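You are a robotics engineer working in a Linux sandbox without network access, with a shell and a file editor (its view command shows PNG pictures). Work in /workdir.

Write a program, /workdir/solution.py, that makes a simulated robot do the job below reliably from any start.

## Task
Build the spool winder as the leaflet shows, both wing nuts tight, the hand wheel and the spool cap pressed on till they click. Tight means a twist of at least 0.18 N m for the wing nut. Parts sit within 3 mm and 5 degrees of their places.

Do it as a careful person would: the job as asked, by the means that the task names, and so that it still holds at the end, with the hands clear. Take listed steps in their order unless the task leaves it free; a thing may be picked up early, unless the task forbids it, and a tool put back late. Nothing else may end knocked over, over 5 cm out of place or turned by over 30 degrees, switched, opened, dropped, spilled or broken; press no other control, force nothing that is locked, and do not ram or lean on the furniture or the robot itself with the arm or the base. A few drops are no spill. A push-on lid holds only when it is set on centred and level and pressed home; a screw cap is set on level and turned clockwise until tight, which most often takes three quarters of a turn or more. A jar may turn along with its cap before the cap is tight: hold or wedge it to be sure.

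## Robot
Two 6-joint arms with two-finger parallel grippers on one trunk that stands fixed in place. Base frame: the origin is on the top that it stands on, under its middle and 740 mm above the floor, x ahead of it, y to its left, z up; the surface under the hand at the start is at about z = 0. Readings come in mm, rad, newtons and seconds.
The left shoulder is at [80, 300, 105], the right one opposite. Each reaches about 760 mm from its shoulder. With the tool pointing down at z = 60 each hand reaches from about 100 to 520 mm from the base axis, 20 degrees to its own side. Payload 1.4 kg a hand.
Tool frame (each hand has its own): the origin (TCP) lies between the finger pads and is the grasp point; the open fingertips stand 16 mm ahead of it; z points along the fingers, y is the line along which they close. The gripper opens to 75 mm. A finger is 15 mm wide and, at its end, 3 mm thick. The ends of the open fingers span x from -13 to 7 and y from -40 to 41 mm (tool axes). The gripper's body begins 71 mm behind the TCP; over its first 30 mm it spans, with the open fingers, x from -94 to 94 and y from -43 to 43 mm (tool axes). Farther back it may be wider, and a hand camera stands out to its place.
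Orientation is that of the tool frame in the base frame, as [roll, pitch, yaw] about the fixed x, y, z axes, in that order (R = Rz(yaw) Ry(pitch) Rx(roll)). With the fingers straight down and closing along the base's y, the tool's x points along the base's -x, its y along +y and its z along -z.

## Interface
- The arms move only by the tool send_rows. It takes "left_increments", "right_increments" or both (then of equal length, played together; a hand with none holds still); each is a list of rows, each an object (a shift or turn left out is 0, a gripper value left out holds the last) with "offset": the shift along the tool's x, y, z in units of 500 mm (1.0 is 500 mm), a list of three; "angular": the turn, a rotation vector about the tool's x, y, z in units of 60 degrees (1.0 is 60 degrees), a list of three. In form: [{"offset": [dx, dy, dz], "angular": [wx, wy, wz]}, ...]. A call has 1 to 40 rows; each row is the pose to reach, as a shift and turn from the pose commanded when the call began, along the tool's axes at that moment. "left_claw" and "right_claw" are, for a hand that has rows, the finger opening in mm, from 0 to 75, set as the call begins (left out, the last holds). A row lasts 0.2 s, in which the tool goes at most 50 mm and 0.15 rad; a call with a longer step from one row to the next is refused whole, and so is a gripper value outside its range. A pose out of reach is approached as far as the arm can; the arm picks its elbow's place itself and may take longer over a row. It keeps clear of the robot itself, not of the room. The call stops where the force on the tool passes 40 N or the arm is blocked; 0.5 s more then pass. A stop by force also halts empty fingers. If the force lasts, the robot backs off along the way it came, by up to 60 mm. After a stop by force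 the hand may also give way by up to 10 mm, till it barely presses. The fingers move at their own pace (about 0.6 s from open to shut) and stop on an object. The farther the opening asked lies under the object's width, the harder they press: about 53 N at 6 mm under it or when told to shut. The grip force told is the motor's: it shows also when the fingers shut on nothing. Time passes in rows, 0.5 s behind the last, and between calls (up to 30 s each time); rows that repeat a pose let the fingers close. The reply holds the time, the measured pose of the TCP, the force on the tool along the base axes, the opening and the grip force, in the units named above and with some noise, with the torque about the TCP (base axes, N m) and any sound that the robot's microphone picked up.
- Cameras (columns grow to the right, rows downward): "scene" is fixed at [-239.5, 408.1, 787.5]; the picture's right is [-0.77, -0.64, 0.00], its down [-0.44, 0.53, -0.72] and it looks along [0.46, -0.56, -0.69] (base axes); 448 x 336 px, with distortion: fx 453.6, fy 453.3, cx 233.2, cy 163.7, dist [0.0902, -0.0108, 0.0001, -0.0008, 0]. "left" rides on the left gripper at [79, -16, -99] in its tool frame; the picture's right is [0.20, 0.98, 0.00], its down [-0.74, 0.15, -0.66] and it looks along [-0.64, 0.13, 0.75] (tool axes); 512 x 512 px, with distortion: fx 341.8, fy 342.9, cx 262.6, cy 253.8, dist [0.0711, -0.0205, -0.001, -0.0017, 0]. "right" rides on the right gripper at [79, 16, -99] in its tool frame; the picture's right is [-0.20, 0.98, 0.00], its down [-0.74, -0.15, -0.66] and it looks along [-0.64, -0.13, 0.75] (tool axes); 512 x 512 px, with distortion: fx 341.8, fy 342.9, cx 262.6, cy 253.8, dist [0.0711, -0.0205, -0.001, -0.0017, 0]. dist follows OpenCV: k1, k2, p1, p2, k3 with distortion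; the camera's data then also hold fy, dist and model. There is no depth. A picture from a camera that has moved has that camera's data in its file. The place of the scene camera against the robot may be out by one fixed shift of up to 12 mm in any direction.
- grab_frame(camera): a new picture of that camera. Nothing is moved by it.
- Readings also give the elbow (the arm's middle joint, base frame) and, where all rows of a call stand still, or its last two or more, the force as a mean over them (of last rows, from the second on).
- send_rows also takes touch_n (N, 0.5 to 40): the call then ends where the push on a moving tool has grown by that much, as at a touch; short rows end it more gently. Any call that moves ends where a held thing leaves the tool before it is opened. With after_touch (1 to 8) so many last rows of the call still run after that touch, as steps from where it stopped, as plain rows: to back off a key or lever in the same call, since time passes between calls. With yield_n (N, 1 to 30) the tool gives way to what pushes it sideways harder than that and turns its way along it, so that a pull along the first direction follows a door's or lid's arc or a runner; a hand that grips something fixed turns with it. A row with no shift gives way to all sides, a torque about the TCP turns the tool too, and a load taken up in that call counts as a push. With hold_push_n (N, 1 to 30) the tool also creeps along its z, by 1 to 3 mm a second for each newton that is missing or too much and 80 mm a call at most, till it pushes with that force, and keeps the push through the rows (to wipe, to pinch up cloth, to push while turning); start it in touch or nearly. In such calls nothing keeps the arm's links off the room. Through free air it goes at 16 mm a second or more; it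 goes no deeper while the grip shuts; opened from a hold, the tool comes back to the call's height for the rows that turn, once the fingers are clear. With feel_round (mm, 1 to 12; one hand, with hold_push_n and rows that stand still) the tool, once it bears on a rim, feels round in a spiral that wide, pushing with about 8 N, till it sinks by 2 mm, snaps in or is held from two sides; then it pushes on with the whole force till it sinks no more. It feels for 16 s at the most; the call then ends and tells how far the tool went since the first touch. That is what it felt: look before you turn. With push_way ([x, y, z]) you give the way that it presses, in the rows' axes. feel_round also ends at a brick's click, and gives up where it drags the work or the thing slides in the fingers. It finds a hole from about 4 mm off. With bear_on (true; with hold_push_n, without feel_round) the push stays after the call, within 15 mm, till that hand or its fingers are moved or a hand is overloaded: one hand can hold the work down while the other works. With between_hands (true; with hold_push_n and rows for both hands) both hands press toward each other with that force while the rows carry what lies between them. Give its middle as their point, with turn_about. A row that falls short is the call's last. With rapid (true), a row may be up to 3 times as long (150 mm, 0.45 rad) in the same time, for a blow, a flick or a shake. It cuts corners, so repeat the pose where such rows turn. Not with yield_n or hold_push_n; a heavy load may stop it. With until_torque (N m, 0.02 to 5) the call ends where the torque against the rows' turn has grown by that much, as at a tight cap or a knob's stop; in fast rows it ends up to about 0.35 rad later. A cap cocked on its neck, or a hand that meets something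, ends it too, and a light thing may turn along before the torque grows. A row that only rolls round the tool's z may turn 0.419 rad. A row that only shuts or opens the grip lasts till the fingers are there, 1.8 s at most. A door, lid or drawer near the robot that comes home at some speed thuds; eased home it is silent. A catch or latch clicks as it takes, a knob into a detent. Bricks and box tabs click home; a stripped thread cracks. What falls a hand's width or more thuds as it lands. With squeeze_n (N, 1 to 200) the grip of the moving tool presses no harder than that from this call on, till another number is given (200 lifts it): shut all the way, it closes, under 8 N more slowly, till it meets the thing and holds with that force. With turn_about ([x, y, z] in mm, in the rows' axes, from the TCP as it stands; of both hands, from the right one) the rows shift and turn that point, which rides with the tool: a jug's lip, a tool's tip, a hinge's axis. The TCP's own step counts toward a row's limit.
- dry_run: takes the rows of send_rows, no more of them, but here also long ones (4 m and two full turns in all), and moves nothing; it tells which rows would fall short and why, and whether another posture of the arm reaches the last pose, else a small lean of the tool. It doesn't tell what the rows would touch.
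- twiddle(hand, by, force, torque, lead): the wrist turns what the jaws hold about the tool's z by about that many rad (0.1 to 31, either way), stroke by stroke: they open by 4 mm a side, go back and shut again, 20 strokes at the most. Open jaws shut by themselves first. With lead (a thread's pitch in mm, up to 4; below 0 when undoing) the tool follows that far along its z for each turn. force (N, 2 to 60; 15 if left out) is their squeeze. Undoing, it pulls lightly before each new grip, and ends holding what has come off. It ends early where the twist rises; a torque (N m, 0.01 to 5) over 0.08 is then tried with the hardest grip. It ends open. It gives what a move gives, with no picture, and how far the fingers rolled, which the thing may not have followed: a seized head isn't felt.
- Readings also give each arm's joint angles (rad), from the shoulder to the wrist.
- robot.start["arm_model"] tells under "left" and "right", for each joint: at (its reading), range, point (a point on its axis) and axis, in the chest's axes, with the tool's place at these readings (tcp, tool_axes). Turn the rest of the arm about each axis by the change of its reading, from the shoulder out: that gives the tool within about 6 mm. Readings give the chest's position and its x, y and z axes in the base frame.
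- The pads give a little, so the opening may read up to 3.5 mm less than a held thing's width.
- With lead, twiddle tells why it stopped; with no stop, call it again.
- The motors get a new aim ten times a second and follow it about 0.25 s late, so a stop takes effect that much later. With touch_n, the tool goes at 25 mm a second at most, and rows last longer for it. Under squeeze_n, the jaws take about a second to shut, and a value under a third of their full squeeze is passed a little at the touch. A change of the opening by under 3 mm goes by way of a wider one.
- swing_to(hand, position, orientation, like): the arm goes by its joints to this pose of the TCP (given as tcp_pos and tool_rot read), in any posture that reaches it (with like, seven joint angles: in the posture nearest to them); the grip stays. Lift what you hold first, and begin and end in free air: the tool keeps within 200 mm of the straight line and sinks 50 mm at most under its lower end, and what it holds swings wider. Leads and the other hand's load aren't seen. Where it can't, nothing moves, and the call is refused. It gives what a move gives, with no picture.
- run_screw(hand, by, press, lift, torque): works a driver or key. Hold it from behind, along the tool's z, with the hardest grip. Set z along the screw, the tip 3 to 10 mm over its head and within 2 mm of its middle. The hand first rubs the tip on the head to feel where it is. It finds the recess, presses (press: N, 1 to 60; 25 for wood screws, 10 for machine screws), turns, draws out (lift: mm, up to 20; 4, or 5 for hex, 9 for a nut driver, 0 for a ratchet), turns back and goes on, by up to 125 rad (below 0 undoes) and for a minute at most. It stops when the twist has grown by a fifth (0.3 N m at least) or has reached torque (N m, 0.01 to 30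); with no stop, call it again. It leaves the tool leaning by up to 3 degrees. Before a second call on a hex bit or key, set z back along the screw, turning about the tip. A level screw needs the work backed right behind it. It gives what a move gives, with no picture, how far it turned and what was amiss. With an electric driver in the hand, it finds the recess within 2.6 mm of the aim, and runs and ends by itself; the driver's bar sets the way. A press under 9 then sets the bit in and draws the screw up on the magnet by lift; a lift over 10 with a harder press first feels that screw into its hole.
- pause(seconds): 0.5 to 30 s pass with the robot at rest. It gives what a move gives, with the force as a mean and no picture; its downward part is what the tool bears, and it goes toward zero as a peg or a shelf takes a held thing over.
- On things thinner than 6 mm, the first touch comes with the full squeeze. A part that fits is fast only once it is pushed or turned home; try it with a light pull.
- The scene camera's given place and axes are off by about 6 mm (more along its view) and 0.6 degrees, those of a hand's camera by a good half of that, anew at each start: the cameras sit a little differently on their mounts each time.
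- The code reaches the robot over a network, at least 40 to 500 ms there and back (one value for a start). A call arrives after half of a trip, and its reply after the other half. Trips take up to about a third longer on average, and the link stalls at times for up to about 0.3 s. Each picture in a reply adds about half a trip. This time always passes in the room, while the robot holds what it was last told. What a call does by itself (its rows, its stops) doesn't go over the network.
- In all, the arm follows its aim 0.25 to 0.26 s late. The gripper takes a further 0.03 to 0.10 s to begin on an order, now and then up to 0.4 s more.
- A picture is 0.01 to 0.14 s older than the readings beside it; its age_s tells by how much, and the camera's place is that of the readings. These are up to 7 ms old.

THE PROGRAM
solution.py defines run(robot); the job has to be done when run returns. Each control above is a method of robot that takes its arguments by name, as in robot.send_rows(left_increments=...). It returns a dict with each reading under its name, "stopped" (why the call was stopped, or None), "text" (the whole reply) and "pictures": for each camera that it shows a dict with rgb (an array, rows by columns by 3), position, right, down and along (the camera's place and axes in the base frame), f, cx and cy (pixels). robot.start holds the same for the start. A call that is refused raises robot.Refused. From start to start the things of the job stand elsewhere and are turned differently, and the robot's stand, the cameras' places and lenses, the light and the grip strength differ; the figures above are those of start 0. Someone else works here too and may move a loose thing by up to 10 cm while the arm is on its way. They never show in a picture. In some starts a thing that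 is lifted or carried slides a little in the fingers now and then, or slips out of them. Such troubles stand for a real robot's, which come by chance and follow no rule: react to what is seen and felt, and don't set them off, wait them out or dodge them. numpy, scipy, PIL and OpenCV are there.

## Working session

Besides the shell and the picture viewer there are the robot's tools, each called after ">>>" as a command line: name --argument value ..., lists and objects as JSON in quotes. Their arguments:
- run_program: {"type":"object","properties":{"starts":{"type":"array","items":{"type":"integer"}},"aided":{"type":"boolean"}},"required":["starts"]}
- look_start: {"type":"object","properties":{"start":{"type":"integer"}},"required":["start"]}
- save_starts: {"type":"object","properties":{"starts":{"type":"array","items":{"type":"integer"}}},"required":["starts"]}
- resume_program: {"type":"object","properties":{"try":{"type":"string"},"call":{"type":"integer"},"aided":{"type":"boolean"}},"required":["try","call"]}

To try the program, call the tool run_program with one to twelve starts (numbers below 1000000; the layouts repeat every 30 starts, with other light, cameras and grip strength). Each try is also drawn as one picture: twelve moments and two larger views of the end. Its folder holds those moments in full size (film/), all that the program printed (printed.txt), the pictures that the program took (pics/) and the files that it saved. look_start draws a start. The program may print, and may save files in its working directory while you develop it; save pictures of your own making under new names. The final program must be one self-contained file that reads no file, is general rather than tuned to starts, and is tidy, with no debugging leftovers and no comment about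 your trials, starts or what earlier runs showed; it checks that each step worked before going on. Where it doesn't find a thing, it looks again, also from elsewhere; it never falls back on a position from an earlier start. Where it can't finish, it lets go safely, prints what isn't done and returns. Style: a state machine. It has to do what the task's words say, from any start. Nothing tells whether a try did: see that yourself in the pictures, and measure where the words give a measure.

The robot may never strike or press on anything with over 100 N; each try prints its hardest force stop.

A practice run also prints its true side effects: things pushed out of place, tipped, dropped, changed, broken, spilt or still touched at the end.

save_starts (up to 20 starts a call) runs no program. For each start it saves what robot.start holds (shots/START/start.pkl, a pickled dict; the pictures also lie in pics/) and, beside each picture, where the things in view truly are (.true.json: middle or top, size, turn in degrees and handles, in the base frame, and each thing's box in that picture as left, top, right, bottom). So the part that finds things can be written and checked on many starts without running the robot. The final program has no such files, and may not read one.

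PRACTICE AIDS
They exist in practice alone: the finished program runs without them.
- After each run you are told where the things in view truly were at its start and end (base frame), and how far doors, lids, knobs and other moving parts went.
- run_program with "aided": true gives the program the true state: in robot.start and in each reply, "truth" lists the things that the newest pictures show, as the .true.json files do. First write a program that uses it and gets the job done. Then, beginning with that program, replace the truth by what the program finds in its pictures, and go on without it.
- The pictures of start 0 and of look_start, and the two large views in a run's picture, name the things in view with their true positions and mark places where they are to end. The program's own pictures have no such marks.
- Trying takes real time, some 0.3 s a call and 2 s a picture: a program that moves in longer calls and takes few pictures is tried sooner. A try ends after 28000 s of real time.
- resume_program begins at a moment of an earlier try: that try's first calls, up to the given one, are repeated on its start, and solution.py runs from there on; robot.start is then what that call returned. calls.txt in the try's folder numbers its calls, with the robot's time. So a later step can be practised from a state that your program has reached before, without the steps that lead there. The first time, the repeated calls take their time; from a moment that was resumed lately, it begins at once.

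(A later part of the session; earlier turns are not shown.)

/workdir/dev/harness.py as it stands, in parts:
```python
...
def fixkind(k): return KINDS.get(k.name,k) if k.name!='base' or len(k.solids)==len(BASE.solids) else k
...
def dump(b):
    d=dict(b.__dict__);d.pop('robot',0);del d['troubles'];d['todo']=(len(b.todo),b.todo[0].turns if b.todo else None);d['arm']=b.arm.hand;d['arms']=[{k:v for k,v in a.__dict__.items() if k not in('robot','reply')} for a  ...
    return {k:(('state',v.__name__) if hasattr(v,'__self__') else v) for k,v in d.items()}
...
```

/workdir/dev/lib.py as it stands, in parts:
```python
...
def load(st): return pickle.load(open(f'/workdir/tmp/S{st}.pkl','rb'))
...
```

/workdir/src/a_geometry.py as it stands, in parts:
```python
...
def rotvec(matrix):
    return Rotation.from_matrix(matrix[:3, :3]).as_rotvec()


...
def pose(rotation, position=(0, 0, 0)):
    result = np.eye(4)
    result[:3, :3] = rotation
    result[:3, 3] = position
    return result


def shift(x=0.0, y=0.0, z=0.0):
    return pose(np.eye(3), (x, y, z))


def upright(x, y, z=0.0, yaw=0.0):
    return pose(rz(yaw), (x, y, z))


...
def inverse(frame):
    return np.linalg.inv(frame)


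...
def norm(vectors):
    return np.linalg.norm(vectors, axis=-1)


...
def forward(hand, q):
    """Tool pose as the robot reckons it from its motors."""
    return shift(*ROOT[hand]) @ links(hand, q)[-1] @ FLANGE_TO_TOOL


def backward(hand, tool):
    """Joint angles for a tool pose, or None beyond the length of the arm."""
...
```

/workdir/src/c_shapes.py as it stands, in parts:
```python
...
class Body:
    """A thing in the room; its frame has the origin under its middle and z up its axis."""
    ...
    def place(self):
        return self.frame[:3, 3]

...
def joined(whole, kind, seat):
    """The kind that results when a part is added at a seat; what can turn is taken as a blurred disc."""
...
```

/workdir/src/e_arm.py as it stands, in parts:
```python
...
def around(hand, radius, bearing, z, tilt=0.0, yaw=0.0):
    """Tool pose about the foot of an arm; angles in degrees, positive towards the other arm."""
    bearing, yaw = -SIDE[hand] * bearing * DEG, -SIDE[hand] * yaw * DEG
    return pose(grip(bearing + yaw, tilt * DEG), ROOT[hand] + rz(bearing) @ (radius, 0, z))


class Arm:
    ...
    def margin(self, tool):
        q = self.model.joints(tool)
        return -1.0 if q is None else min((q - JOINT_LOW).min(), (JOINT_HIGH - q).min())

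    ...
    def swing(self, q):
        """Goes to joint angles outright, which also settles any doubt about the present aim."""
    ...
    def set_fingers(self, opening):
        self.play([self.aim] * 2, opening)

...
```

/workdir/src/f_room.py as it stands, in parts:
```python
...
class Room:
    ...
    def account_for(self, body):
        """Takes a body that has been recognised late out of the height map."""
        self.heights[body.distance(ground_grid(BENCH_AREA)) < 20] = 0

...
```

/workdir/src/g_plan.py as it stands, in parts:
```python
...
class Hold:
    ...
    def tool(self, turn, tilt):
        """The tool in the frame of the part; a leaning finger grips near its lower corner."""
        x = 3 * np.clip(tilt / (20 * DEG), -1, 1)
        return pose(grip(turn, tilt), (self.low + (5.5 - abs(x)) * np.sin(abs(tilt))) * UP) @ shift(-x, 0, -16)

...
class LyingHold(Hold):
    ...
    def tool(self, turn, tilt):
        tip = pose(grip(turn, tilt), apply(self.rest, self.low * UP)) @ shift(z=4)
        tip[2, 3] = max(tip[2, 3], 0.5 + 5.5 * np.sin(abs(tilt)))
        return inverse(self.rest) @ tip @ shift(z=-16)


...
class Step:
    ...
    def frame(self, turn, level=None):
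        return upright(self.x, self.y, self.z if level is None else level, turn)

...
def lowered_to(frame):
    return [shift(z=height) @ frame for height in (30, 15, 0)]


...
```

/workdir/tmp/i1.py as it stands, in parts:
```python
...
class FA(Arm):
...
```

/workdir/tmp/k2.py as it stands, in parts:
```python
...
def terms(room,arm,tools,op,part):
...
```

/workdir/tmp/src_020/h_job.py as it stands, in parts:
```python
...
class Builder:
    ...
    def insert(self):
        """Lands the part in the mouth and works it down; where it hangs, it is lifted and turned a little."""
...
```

View /workdir/tmp/a13.png

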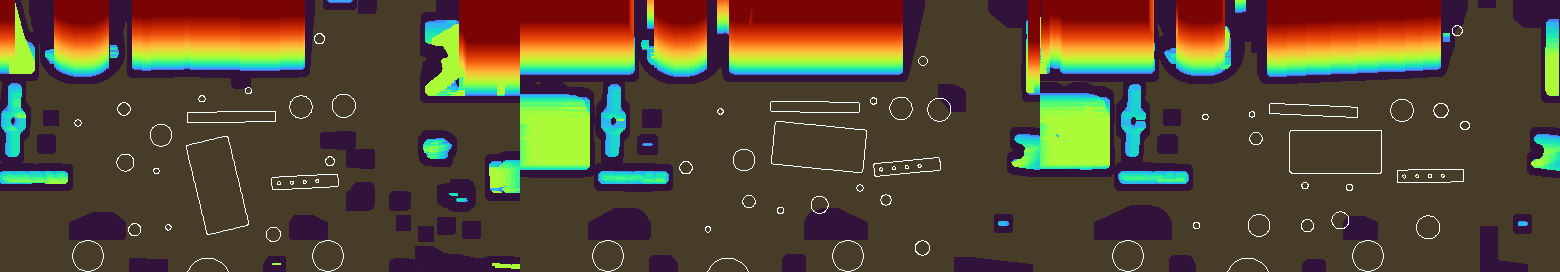

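```bash
cd /workdir; cat > tmp/k6.py <<'EOF'
import sys; sys.path.insert(0,'tmp')
from k2 import *
import lib
S=(0,1,2,3,4,5,6,7,8,9,10,11,12,13,14,16,18,19,20,21,22,23,26,28)
if not os.path.exists('tmp/MM.pkl'): pickle.dump([load(s)[1] for s in S],open('tmp/MM.pkl','wb'))
MM=pickle.load(open('tmp/MM.pkl','rb'))
def setup2(st,i):
    room=pickle.load(open(f'tmp/R{st}.pkl','rb'))
    for x in room.bodies: x.kind=harness.fixkind(x.kind)
    base=next(b for b in room.bodies if b.kind is BASE)
    if st==20: room.bodies.append(Body(PILLAR,upright(154,314)));room.account_for(room.bodies[-1])
    for s in LEAFLET[:i]:
        room.bodies.remove(max((b for b in room.bodies if b.kind is s.kind),key=lambda b:min(norm(b.place-R) for R in ROOT.values())));base.kind=joined(base.kind,s.kind,s.frame(0))
    s=LEAFLET[i];return room,base,s,next(b for b in room.bodies if b.kind is s.kind)
if __name__=='__main__':
  for st,i in [(4,16),(6,16),(10,16),(20,16),(20,9),(28,9),(23,17),(22,6),(0,15),(22,15),(26,13),(9,3),(11,17),(21,18)][int(sys.argv[1])::2]:
    room,base,s,p=setup2(st,i);h=HOLDS[s.kind];R=[];hand='left' if p.place[1]>0 else 'right'
    for M in MM:
        a=FA(hand,M[hand]);C=[(t,w,terms(room,a,[f@h.tool(w,t) for f in lowered_to(p.frame)[::2]],h.wide,p)) for t in TILTS for w in ANY_TURN]
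        C=[(t,w,c+(0,0,0,0,0,4,0,0,5)) for t,w,c in C if c is not None]
        R.append(max(C,key=lambda c:c[-1].min()) if C else (0,0,np.array([-99.])))
    R.sort(key=lambda c:c[-1].min());print(st,s.kind.name,p.place[:2].round(),np.array([c[-1].min() for c in R]).round()[[0,1,2,4,6,12,23]],'worst',round(R[0][0]/DEG),round(R[0][1]/DEG),R[0][2].round(),flush=True)
EOF
python3 -c "
import sys; sys.path.insert(0,'tmp')
import k6"; (python3 tmp/k6.py 0 > tmp/o0.txt 2>&1 & python3 tmp/k6.py 1 > tmp/o1.txt 2>&1; wait); echo 'joint box-f box-p up-f up-p up-cam other room-f room-p'; cat tmp/o0.txt tmp/o1.txt
```

```text
joint box-f box-p up-f up-p up-cam other room-f room-p
4 spool cap [ 623. -523.] [-41. -41. -41. -41. -41. -41. -17.] worst 46 15 [ 48. 459. 376. 300. 206. 256. 814. -41. -22.]
10 spool cap [ 137. -318.] [-4. -3.  0.  1.  2.  6. 10.] worst -36 -60 [ 20.  -4.  13.  -1.  11.  -1. 489.  10.  43.]
20 pillar [154. 314.] [ 5.  7.  8.  9. 10. 11. 15.] worst -36 75 [ 19.   8.  14.   5.  10.  22. 496.  30.  38.]
23 guide post [ 152. -276.] [ 5.  7.  7. 10. 11. 12. 14.] worst -36 0 [  9.  33.  62.  12.  39.   5. 441.  24.   9.]
0 spool [ 170. -282.] [12. 15. 15. 17. 17. 19. 21.] worst -36 -15 [ 12.  43.  71.  24.  47.  19. 448.  13.  20.]
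26 collar [ 530. -644.] [23. 23. 23. 23. 27. 29. 29.] worst 33 -45 [ 28. 431. 330. 283. 239. 199. 794.  50.  23.]
11 guide post [  62. -428.] [-3. -3.  2.  2.  6.  9. 17.] worst -12 -90 [ 14.  -3.  54.  47.  53.   8. 541.  19.  50.]
6 spool cap [ 122. -361.] [-16. -15. -12.  -8.  -7.  -5.  -1.] worst -36 -30 [ 19. -15.  24.  14.  30. -16. 516.   5.  25.]
20 spool cap [ 134. -351.] [-7. -4. -3. -1. -0.  3.  8.] worst -36 -45 [ 19.  -7.  23.  22.  37.  -6. 511.   9.  50.]
28 pillar [162. 280.] [ 7.  8.  8.  8.  8.  8. 14.] worst -12 15 [ 25.  42.  42.  32.  28.   7. 423.  13.  15.]
22 large idler [ 162. -331.] [ 6.  6.  6.  8.  8. 13. 14.] worst -24 -60 [ 26.   9.  26.  13.  17.  15. 476.   6.  31.]
22 spool [ 571. -611.] [4. 4. 4. 4. 4. 4. 4.] worst 46 0 [ 60. 433. 351. 306. 210. 259. 839.   4.  13.]
9 axle [ 154. -320.] [5. 5. 5. 5. 5. 5. 5.] worst -36 -180 [ 13.  19.  31.   5.  25.  15. 486.   5.  23.]
21 guide roller [ 160. -258.] [15. 19. 19. 21. 21. 21. 25.] worst -24 -15 [ 27.  38.  42.  15.  18.  25. 404.  21.  31.]
```

```bash
cd /workdir; cat > solution.py <<'EOF'
import sys; sys.path.insert(0,'/workdir/dev')
from lib import *
def run(robot):
    st=int(os.getcwd().split('start')[-1]);op,z,b,roll=[(36,4,-45,0),(0,13,-45,0),(36,4,-45,15),(36,4,-45,-15),(36,4,-14,0)][st]
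    a=Arm(robot,'right');a.swing(backward('right',around('right',230,-30,100)));a.set_fingers(op);T0=forward('right',a.aim);out=[];t0=time.time()
    for tilt,yaw in product((-42,-34,-26,-18,-8,5,25,45),range(-135,136,15)):
        P=[around('right',r,b,z,tilt,yaw)@pose(rx(roll*DEG))@shift(z=-16) for r in [230,200,180,165,150,140,130]+list(range(123,49,-3))]
        P=[p for p in P if a.margin(p)>0.02]
        if len(P)<5: continue
        S=[inverse(T0)@p for p in P]
        try: r=robot.dry_run(right_increments=[{"offset":(s[:3,3]/500).tolist(),"angular":(rotvec(s)/(60*DEG)).tolist()} for s in S]);out.append((op,(b,tilt,yaw,z,roll),P,r['text']))
        except robot.Refused as e: pass
    pickle.dump(out,open('dry.pkl','wb'));print(len(out))
EOF
```

```text
(no output)
```

>>> run_program --starts '[0,1,2,3,4]' --aided true

```text
start 0: the program ran to its end; ended at 24 s after 138 calls; force stops 0; side effects: none; picture: runs/023_start0/film.png
truly, at the start (base frame, mm): winder base middle [348.0, -108.0, 23.0], turned -88.0 degrees; steel axle middle [255.0, -291.0, 21.0], turned -90.0 degrees; steel axle middle [255.0, -323.0, 21.0], turned -90.0 degrees; steel axle middle [255.0, -355.0, 21.0], turned -90.0 degrees; steel axle middle [255.0, -387.0, 21.0], turned -90.0 degrees; crank gear middle [166.0, 103.0, 18.0], turned 139.0 degrees; large idler gear middle [158.0, -46.0, 8.0], turned -79.0 degrees; spindle gear middle [266.0, 78.0, 33.0], turned 154.0 degrees; winder pillar middle [224.0, -83.0, 8.0], turned 45.0 degrees; winder pillar middle [422.0, 224.0, 8.0], turned -81.0 degrees; winder bridge middle [458.0, -188.0, 4.0], turned -80.0 degrees; empty sample spool middle [170.0, -282.0, 13.0], turned 92.0 degrees; guide post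 middle [227.0, -144.0, 32.0], turned 21.0 degrees; guide roller middle [395.0, -380.0, 7.0], turned 172.0 degrees; wing nut middle [422.0, 63.0, 8.0], turned -149.0 degrees; wing nut middle [414.0, 111.0, 8.0], turned -40.0 degrees
truly, at the end (base frame, mm): winder base middle [348.0, -108.0, 23.0], turned -88.0 degrees; steel axle middle [255.0, -291.0, 21.0], turned -90.0 degrees; steel axle middle [255.0, -323.0, 21.0], turned -90.0 degrees; steel axle middle [255.0, -355.0, 21.0], turned -90.0 degrees; steel axle middle [255.0, -387.0, 21.0], turned -90.0 degrees; crank gear middle [166.0, 103.0, 18.0], turned 139.0 degrees; large idler gear middle [158.0, -46.0, 8.0], turned -79.0 degrees; spindle gear middle [266.0, 78.0, 33.0], turned 154.0 degrees; winder pillar middle [224.0, -83.0, 8.0], turned 45.0 degrees; winder pillar middle [422.0, 224.0, 8.0], turned -81.0 degrees; winder bridge middle [458.0, -188.0, 4.0], turned -80.0 degrees; spool collar middle [162.0, -457.0, 4.0], turned 126.0 degrees; empty sample spool middle [170.0, -282.0, 13.0], turned 92.0 degrees; guide post middle [227.0, -144.0, 32.0], turned 21.0 degrees; guide roller middle [395.0, -380.0, 7.0], turned 172.0 degrees; wing nut middle [422.0, 63.0, 8.0], turned -149.0 degrees
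136

start 1: the program ran to its end; ended at 11 s after 138 calls; force stops 0; side effects: none; picture: runs/023_start1/film.png
truly, at the start (base frame, mm): winder base middle [302.0, -26.0, 23.0], turned -90.0 degrees; crank gear middle [310.0, 288.0, 18.0], turned 152.0 degrees; small idler gear middle [431.0, 132.0, 8.0], turned 40.0 degrees; large idler gear middle [284.0, 152.0, 8.0], turned -83.0 degrees; spindle gear middle [78.0, 148.0, 33.0], turned -100.0 degrees; winder pillar middle [198.0, 11.0, 8.0], turned 8.0 degrees; winder bridge middle [449.0, -28.0, 4.0], turned -81.0 degrees; spool collar middle [408.0, -226.0, 4.0], turned -8.0 degrees; empty sample spool middle [354.0, -314.0, 13.0], turned -73.0 degrees; guide post middle [341.0, -186.0, 32.0], turned 97.0 degrees; wing nut middle [410.0, 305.0, 8.0], turned 49.0 degrees; wing nut middle [152.0, 62.0, 8.0], turned 6.0 degrees; hand wheel middle [463.0, -294.0, 21.0], turned 85.0 degrees; spool cap middle [181.0, -286.0, 7.0], turned -156.0 degrees; fluted nut middle [400.0, 390.0, 6.0], turned -90.0 degrees; fluted nut middle [335.0, 400.0, 6.0], turned -90.0 degrees
truly, at the end (base frame, mm): winder base middle [302.0, -26.0, 23.0], turned -90.0 degrees; crank gear middle [310.0, 288.0, 18.0], turned 152.0 degrees; small idler gear middle [431.0, 132.0, 8.0], turned 40.0 degrees; spindle gear middle [78.0, 148.0, 33.0], turned -100.0 degrees; winder bridge middle [449.0, -28.0, 4.0], turned -81.0 degrees; empty sample spool middle [354.0, -314.0, 13.0], turned -73.0 degrees; guide post middle [341.0, -186.0, 32.0], turned 97.0 degrees; guide roller middle [150.0, -222.0, 7.0], turned 125.0 degrees; wing nut middle [410.0, 305.0, 8.0], turned 49.0 degrees; wing nut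 middle [152.0, 62.0, 8.0], turned 6.0 degrees; hand wheel middle [463.0, -294.0, 21.0], turned 85.0 degrees; spool cap middle [181.0, -286.0, 7.0], turned -156.0 degrees; fluted nut middle [400.0, 390.0, 6.0], turned -90.0 degrees; fluted nut middle [335.0, 400.0, 6.0], turned -90.0 degrees; hot end mount middle [315.0, -570.0, 13.0], turned -97.0 degrees; axle holder middle [277.0, -240.0, 7.0], turned -88.0 degrees
136

start 2: the program ran to its end; ended at 55 s after 138 calls; force stops 0; side effects: none; picture: runs/023_start2/film.png
truly, at the start (base frame, mm): winder base middle [354.0, -228.0, 23.0], turned -85.0 degrees; steel axle middle [255.0, -391.0, 21.0], turned -90.0 degrees; steel axle middle [255.0, -423.0, 21.0], turned -90.0 degrees; steel axle middle [255.0, -455.0, 21.0], turned -90.0 degrees; steel axle middle [255.0, -487.0, 21.0], turned -90.0 degrees; crank gear middle [311.0, -16.0, 18.0], turned -168.0 degrees; small idler gear middle [248.0, -124.0, 8.0], turned 114.0 degrees; large idler gear middle [161.0, -235.0, 8.0], turned -78.0 degrees; spindle gear middle [193.0, -10.0, 33.0], turned 37.0 degrees; winder pillar middle [388.0, 17.0, 8.0], turned 76.0 degrees; winder pillar middle [411.0, 87.0, 8.0], turned 29.0 degrees; winder bridge middle [459.0, -249.0, 4.0], turned -86.0 degrees; spool collar middle [478.0, -542.0, 4.0], turned -64.0 degrees; empty sample spool middle [422.0, -420.0, 13.0], turned -98.0 degrees; guide post middle [196.0, -451.0, 32.0], turned -21.0 degrees; guide roller middle [421.0, -503.0, 7.0], turned -109.0 degrees
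truly, at the end (base frame, mm): winder base middle [354.0, -228.0, 23.0], turned -85.0 degrees; steel axle middle [255.0, -391.0, 21.0], turned -90.0 degrees; steel axle middle [255.0, -423.0, 21.0], turned -90.0 degrees; steel axle middle [255.0, -455.0, 21.0], turned -90.0 degrees; steel axle middle [255.0, -487.0, 21.0], turned -90.0 degrees; crank gear middle [311.0, -16.0, 18.0], turned -168.0 degrees; small idler gear middle [248.0, -124.0, 8.0], turned 114.0 degrees; large idler gear middle [161.0, -235.0, 8.0], turned -78.0 degrees; spindle gear middle [193.0, -10.0, 33.0], turned 37.0 degrees; winder pillar middle [388.0, 17.0, 8.0], turned 76.0 degrees; winder pillar middle [411.0, 87.0, 8.0], turned 29.0 degrees; winder bridge middle [459.0, -249.0, 4.0], turned -86.0 degrees; spool collar middle [478.0, -542.0, 4.0], turned -64.0 degrees; empty sample spool middle [422.0, -420.0, 13.0], turned -98.0 degrees; guide post middle [196.0, -451.0, 32.0], turned -21.0 degrees; guide roller middle [421.0, -503.0, 7.0], turned -109.0 degrees
136

start 3: the program ran to its end; ended at 14 s after 138 calls; force stops 0; side effects: none; picture: runs/023_start3/film.png
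truly, at the start (base frame, mm): winder base middle [315.0, -222.0, 23.0], turned -88.0 degrees; steel axle middle [247.0, -476.0, 21.0], turned -86.0 degrees; steel axle middle [250.0, -508.0, 21.0], turned -86.0 degrees; crank gear middle [325.0, 21.0, 18.0], turned 29.0 degrees; small idler gear middle [211.0, -228.0, 8.0], turned 95.0 degrees; large idler gear middle [415.0, -22.0, 8.0], turned 78.0 degrees; spindle gear middle [101.0, 106.0, 33.0], turned 55.0 degrees; winder pillar middle [163.0, -193.0, 8.0], turned 112.0 degrees; winder pillar middle [144.0, -46.0, 8.0], turned -170.0 degrees; winder bridge middle [431.0, -210.0, 4.0], turned -89.0 degrees; spool collar middle [503.0, -520.0, 4.0], turned -141.0 degrees; empty sample spool middle [206.0, -320.0, 13.0], turned -95.0 degrees; guide roller middle [318.0, -431.0, 7.0], turned -177.0 degrees; wing nut middle [83.0, -7.0, 8.0], turned 15.0 degrees; wing nut middle [347.0, 127.0, 8.0], turned 180.0 degrees; hand wheel middle [152.0, -418.0, 21.0], turned -41.0 degrees
truly, at the end (base frame, mm): winder base middle [315.0, -222.0, 23.0], turned -88.0 degrees; steel axle middle [242.0, -412.0, 21.0], turned -86.0 degrees; steel axle middle [245.0, -444.0, 21.0], turned -86.0 degrees; steel axle middle [247.0, -476.0, 21.0], turned -86.0 degrees; steel axle middle [250.0, -508.0, 21.0], turned -86.0 degrees; crank gear middle [325.0, 21.0, 18.0], turned 29.0 degrees; small idler gear middle [211.0, -228.0, 8.0], turned 95.0 degrees; large idler gear middle [415.0, -22.0, 8.0], turned 78.0 degrees; spindle gear middle [101.0, 106.0, 33.0], turned 55.0 degrees; winder pillar middle [163.0, -193.0, 8.0], turned 112.0 degrees; winder pillar middle [144.0, -46.0, 8.0], turned -170.0 degrees; winder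 bridge middle [431.0, -210.0, 4.0], turned -89.0 degrees; spool collar middle [503.0, -520.0, 4.0], turned -141.0 degrees; empty sample spool middle [206.0, -320.0, 13.0], turned -95.0 degrees; guide roller middle [318.0, -431.0, 7.0], turned -177.0 degrees; wing nut middle [83.0, -7.0, 8.0], turned 15.0 degrees
136

start 4: the program ran to its end; ended at 39 s after 138 calls; force stops 0; side effects: none; picture: runs/023_start4/film.png
truly, at the start (base frame, mm): winder base middle [321.0, -219.0, 23.0], turned -90.0 degrees; steel axle middle [261.0, -486.0, 21.0], turned -88.0 degrees; crank gear middle [136.0, -26.0, 18.0], turned -173.0 degrees; small idler gear middle [354.0, -20.0, 8.0], turned -78.0 degrees; large idler gear middle [151.0, -230.0, 8.0], turned 133.0 degrees; spindle gear middle [136.0, -150.0, 33.0], turned 44.0 degrees; winder pillar middle [136.0, 129.0, 8.0], turned 139.0 degrees; winder pillar middle [236.0, -142.0, 8.0], turned -94.0 degrees; winder bridge middle [423.0, -163.0, 4.0], turned -93.0 degrees; spool collar middle [424.0, -482.0, 4.0], turned -53.0 degrees; guide post middle [232.0, -253.0, 32.0], turned -73.0 degrees; guide roller middle [387.0, -542.0, 7.0], turned -39.0 degrees; wing nut middle [413.0, -10.0, 8.0], turned -84.0 degrees; wing nut middle [407.0, 108.0, 8.0], turned 73.0 degrees; hand wheel middle [423.0, -384.0, 21.0], turned -75.0 degrees; spool cap middle [623.0, -521.0, 7.0], turned 26.0 degrees
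truly, at the end (base frame, mm): winder base middle [321.0, -219.0, 23.0], turned -90.0 degrees; steel axle middle [258.0, -390.0, 21.0], turned -88.0 degrees; steel axle middle [259.0, -422.0, 21.0], turned -88.0 degrees; steel axle middle [260.0, -454.0, 21.0], turned -88.0 degrees; steel axle middle [261.0, -486.0, 21.0], turned -88.0 degrees; crank gear middle [136.0, -26.0, 18.0], turned -173.0 degrees; small idler gear middle [354.0, -20.0, 8.0], turned -78.0 degrees; large idler gear middle [151.0, -230.0, 8.0], turned 133.0 degrees; spindle gear middle [136.0, -150.0, 33.0], turned 44.0 degrees; winder pillar middle [136.0, 129.0, 8.0], turned 139.0 degrees; winder pillar middle [236.0, -142.0, 8.0], turned -94.0 degrees; winder bridge middle [423.0, -163.0, 4.0], turned -93.0 degrees; spool collar middle [424.0, -482.0, 4.0], turned -53.0 degrees; empty sample spool middle [132.0, -450.0, 13.0], turned 122.0 degrees; guide post middle [232.0, -253.0, 32.0], turned -73.0 degrees; guide roller middle [387.0, -542.0, 7.0], turned -39.0 degrees
136
```

```bash
cd /workdir && ls && wc -l src/* && cat src/a_geometry.py src/e_arm.py
```

```text
dev
pics
runs
shots
solution.py
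src
start0
tmp
   179 src/a_geometry.py
   298 src/b_camera.py
   293 src/c_shapes.py
   241 src/d_finding.py
   134 src/e_arm.py
   153 src/f_room.py
   196 src/g_plan.py
   594 src/h_job.py
  2088 total
"""Builds the spool winder of the leaflet with two soft arms and their hand cameras.

The arms first calibrate themselves on the grain of the bench. Each part is then
found, picked up, measured in the fingers, lined up with its seat and pressed home.
Lengths are in mm, angles in rad, forces in N; poses are 4 x 4 matrices.
"""
from contextlib import suppress
from dataclasses import dataclass, replace
from functools import cached_property, lru_cache
from itertools import product

import cv2
import numpy as np
from scipy.spatial.transform import Rotation

# ---------------------------------------------------------------- geometry

UP = np.array([0.0, 0.0, 1.0])
DOWN = np.diag([-1.0, 1.0, -1.0])
DEG = np.pi / 180


def rot(vector):
    return cv2.Rodrigues(np.array(vector, float))[0]


def rotvec(matrix):
    return Rotation.from_matrix(matrix[:3, :3]).as_rotvec()


def rx(angle):
    c, s = np.cos(angle), np.sin(angle)
    return np.array([[1, 0, 0], [0, c, -s], [0, s, c]])


def ry(angle):
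    c, s = np.cos(angle), np.sin(angle)
    return np.array([[c, 0, s], [0, 1, 0], [-s, 0, c]])


def rz(angle):
    c, s = np.cos(angle), np.sin(angle)
    return np.array([[c, -s, 0], [s, c, 0], [0, 0, 1]])


def pose(rotation, position=(0, 0, 0)):
    result = np.eye(4)
    result[:3, :3] = rotation
    result[:3, 3] = position
    return result


def shift(x=0.0, y=0.0, z=0.0):
    return pose(np.eye(3), (x, y, z))


def upright(x, y, z=0.0, yaw=0.0):
    return pose(rz(yaw), (x, y, z))


def twist(six):
    return pose(rot(six[3:]), six[:3])


def inverse(frame):
    return np.linalg.inv(frame)


def apply(frame, points):
    return np.asarray(points) @ frame[:3, :3].T + frame[:3, 3]


def yaw_of(frame):
    return np.arctan2(frame[1, 0], frame[0, 0])


def wrap(angle, period=2 * np.pi):
    return (angle + period / 2) % period - period / 2


def ramp(value, low, high):
    return np.clip((value - low) / (high - low), 0, 1)


def norm(vectors):
    return np.linalg.norm(vectors, axis=-1)


def unit(vectors):
    return vectors / (norm(vectors)[..., None] + 1e-12)


# ---------------------------------------------------------------- kinematics

SIDE = {"left": 1.0, "right": -1.0}
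ROOT = {hand: np.array([60.0, 300.0 * side, 0.0]) for hand, side in SIDE.items()}
JOINT_LOW = np.array([-2.583, -1.536, 0.35, -1.536, 0.035, -2.059])
JOINT_HIGH = np.array([3.019, 2.059, 3.054, 1.536, 3.107, 2.059])
FLANGE_TO_TOOL = pose(DOWN, (-44, 0, -166.25))
LINK_MASS = np.array([0.0, 1.4, 1.0, 0.45, 0.4, 0.7])
LINK_CENTRE = np.array([(0, 0, 0), (0, 0, 132), (122, 0, 55), (20, 0, -55), (0, 0, -35), (-15, 0, -85)])
GEAR_GIVE = np.array([0, 0.0005, 0.0005, 0.015, 0.015, 0])


def links(hand, q):
    """Frames of the six links, relative to the foot of the arm."""
    side = SIDE[hand]
    frames = [pose(rz(-side * q[0]), (0, 0, 105))]
    for step in (pose(ry(q[1]), (20, 0, 0)),
                 pose(ry(q[2] - np.pi / 2), (0, 0, 264)),
                 pose(ry(q[3] - np.pi / 2), (245, 0, 60)),
                 pose(rx(side * (q[4] - np.pi / 2)), (0, 0, -74)),
                 pose(rz(side * q[5]))):
        frames.append(frames[-1] @ step)
    return np.array(frames)


def joint_axes(hand, frames):
    side = SIDE[hand]
    local = [(0, 0, -side), (0, 1, 0), (0, 1, 0), (0, 1, 0), (side, 0, 0), (0, 0, side)]
    return np.einsum("jab,jb->ja", frames[:, :3, :3], local)


def forward(hand, q):
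    """Tool pose as the robot reckons it from its motors."""
    return shift(*ROOT[hand]) @ links(hand, q)[-1] @ FLANGE_TO_TOOL


def backward(hand, tool):
    """Joint angles for a tool pose, or None beyond the length of the arm."""
    side = SIDE[hand]
    flange = tool @ inverse(FLANGE_TO_TOOL)
    wrist = flange[:3, 3] - ROOT[hand] - 105 * UP
    bearing = np.arctan2(wrist[1], wrist[0])
    m = rz(-bearing) @ flange[:3, :3]
    pitch = np.arctan2(m[0, 2], m[2, 2])
    out = np.hypot(wrist[0], wrist[1]) - 20 + 74 * np.sin(pitch)
    high = wrist[2] + 74 * np.cos(pitch)
    upper, fore = 264, np.hypot(245, 60)
    cosine = (out ** 2 + high ** 2 - upper ** 2 - fore ** 2) / (2 * upper * fore)
    if abs(cosine) > 1:
        return None
    bend = np.arccos(cosine)
    shoulder = np.arctan2(out, high) - np.arctan2(fore * np.sin(bend), upper + fore * cosine)
    elbow = bend + np.arctan2(60, 245)
    return np.array([-side * bearing, shoulder, elbow, pitch - shoulder - elbow + np.pi,
                     np.pi / 2 - side * np.arcsin(np.clip(m[1, 2], -1, 1)),
                     side * np.arctan2(m[1, 0], m[1, 1])])


def jacobian(hand, q):
    frames = links(hand, q)
    axes = joint_axes(hand, frames)
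    arms = (frames[-1] @ FLANGE_TO_TOOL)[:3, 3] - frames[:, :3, 3]
    return np.vstack([np.cross(axes, arms).T, axes.T])


def sag(hand, q):
    """How far the weight of the arm turns each joint beyond its motor."""
    frames = links(hand, q)
    origins = frames[:, :3, 3]
    centres = np.einsum("jab,jb->ja", frames[:, :3, :3], LINK_CENTRE) + origins
    beyond = np.triu(np.ones((6, 6))) * LINK_MASS
    lever = beyond @ centres - beyond.sum(1)[:, None] * origins
    axes = joint_axes(hand, frames)
    return GEAR_GIVE * 0.00981 * (lever[:, 0] * axes[:, 1] - lever[:, 1] * axes[:, 0])


def read_joints(reply, hand):
    """Joint angles, sharpened with the less noisy reading of the tool pose."""
    q = np.delete(reply[hand + "_joint angles"], 2)
    tool = forward(hand, q)
    turned = Rotation.from_euler("xyz", reply[hand + "_tool_rot"]).as_matrix() @ tool[:3, :3].T
    miss = np.r_[reply[hand + "_tcp_pos"] - tool[:3, 3], rotvec(turned)]
    weight = 1 / np.repeat([0.08, 0.001], 3)
    system = np.vstack([jacobian(hand, q) * weight[:, None], np.eye(6) / 0.0007])
    return q + np.linalg.lstsq(system, np.r_[miss * weight, np.zeros(6)], rcond=None)[0]


# ---------------------------------------------------------------- moving an arm

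STIFFNESS = np.array([80, 80, 80, 10, 10, 10]) * 1e3
FRICTION_LAG = np.array([5, 12, 10, 7, 8, 8]) * 1e-3
SHAKE = np.array([14, 24, -22, 22, 22, 22]) * 1e-3
WRIST = np.array([0, 0, 0, 1, 1, 0])


class Setback(Exception):
    """A step did not go as planned."""


class NoWay(Setback):
    """A motion could not be planned, and nothing has moved."""


def grip(yaw, tilt=0.0):
    """Tool axes with a level line between the fingers, leaning forward by the tilt."""
    return rz(yaw) @ ry(-tilt) @ DOWN


def around(hand, radius, bearing, z, tilt=0.0, yaw=0.0):
    """Tool pose about the foot of an arm; angles in degrees, positive towards the other arm."""
    bearing, yaw = -SIDE[hand] * bearing * DEG, -SIDE[hand] * yaw * DEG
    return pose(grip(bearing + yaw, tilt * DEG), ROOT[hand] + rz(bearing) @ (radius, 0, z))


class Arm:
    """One arm. Its joints stick, so it leads them when it moves and shakes them out when it stops."""

    def __init__(self, robot, hand):
        self.robot, self.hand, self.model = robot, hand, ArmModel(hand)
        self.clicked = False
        self.take(robot.start)
        self.aim, self.adrift = self.q, True

    def take(self, reply):
        self.reply, self.q = self.listen(reply), read_joints(reply, self.hand)

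    def listen(self, reply):
        self.clicked |= any(sound in reply["text"] for sound in ("snap", "click"))
        return reply

    @property
    def tool(self):
        return self.model.tool(self.q)

    @property
    def opening(self):
        return self.reply[self.hand + "_gripper_width"]

    @property
    def twist(self):
        """Torque in N m with which the tool is held back from turning clockwise."""
        return self.reply[self.hand + "_torque"][2]

    def margin(self, tool):
        q = self.model.joints(tool)
        return -1.0 if q is None else min((q - JOINT_LOW).min(), (JOINT_HIGH - q).min())

    def joints(self, tool):
        if self.margin(tool) < -0.05:
            raise NoWay("a pose is out of reach")
        return self.model.joints(tool)

    def swing(self, q):
        """Goes to joint angles outright, which also settles any doubt about the present aim."""
        target = forward(self.hand, q)
        try:
            self.take(self.robot.swing_to(
                hand=self.hand, position=target[:3, 3].tolist(), like=np.insert(q, 2, 0).tolist(),
                orientation=Rotation.from_matrix(target[:3, :3]).as_euler("xyz").tolist()))
            self.aim, self.adrift = q, False
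        except self.robot.Refused:
            self.play([q, q])

    def play(self, waypoints, opening=None, **options):
        """Runs through joint angles, one row each unless a step is too long for that."""
        poses, last = [forward(self.hand, self.aim)], self.aim
        pace = 3 if options.get("rapid") else 1
        for q in np.clip(waypoints, JOINT_LOW + 0.01, JOINT_HIGH - 0.01):
            speeds = np.array([jacobian(self.hand, at) @ (q - last) for at in np.linspace(last, q, 3)])
            count = int(max(norm(speeds[:, :3]).max() / 44, norm(speeds[:, 3:]).max() / 0.135) / pace) + 1
            poses += [forward(self.hand, at) for at in np.linspace(last, q, count + 1)[1:]]
            last = q
        self.aim = last
        for first in range(1, len(poses), 40):
            steps = [inverse(poses[first - 1]) @ target for target in poses[first:first + 40]]
            order = {self.hand + "_increments": [
                {"offset": (step[:3, 3] / 500).tolist(), "angular": (rotvec(step) / (60 * DEG)).tolist()}
                for step in steps]}
            if opening is not None and first == 1:
                order[self.hand + "_claw"] = float(np.clip(opening, 0, FULLY_OPEN))
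            self.take(self.robot.send_rows(**order, **options))
            if self.reply["stopped"] or "short" in self.reply["text"] or "out of reach" in self.reply["text"]:
                self.aim, self.adrift = self.q, True
                raise Setback(self.reply["stopped"] or "the arm fell short")

    def set_fingers(self, opening):
        self.play([self.aim] * 2, opening)

    def raised(self, height):
        """The tool pose straight above the present one, by the height or by as much of it as can be reached."""
        tools = [shift(z=z) @ self.tool for z in np.linspace(height, 0, 6)]
        return next((tool for tool in tools if self.margin(tool) > 0.04), self.tool)

    def follow(self, tools, lead=1.0):
        """Joint angles through tool poses after the first, each led by the lag that friction will take back."""
        path = np.array([self.joints(tool) for tool in tools])
        return list(path[1:] + lead * FRICTION_LAG * np.clip(np.diff(path, axis=0) * (len(path) - 1) / 0.006, -1, 1))

    def line(self, target, step=20.0, start=None, lead=1.0):
        start = self.tool if start is None else start
        way, turn = target[:3, 3] - start[:3, 3], rotvec(target[:3, :3] @ start[:3, :3].T)
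        count = int(max(norm(way) / step, norm(turn) / 0.12)) + 1
        return self.follow([pose(rot(turn * t) @ start[:3, :3], start[:3, 3] + way * t)
                            for t in np.linspace(0, 1, count + 1)], lead)

    def shake(self, q, which=1, rows=10):
        """A dying shake, after which the joints rest at their aim and not beside it."""
        return [q + which * SHAKE * size * (-1) ** i for i, size in enumerate(np.linspace(1, 0.2, rows))] + [q]

    def go(self, target, step=20.0):
        self.play(self.line(target, step) + self.shake(self.joints(target), 0.85, 8))

    def bearing_down(self, q, force):
        """The aim with which the arm, held up at these joint angles, presses straight down."""
        return q - force * jacobian(self.hand, q + self.model.errors[:6])[2] / STIFFNESS

    def look(self):
        picture = self.listen(self.robot.grab_frame(camera=self.hand))["pictures"][self.hand]
        return View(picture, self.hand, self.q, self.opening).locate(self.model)
```

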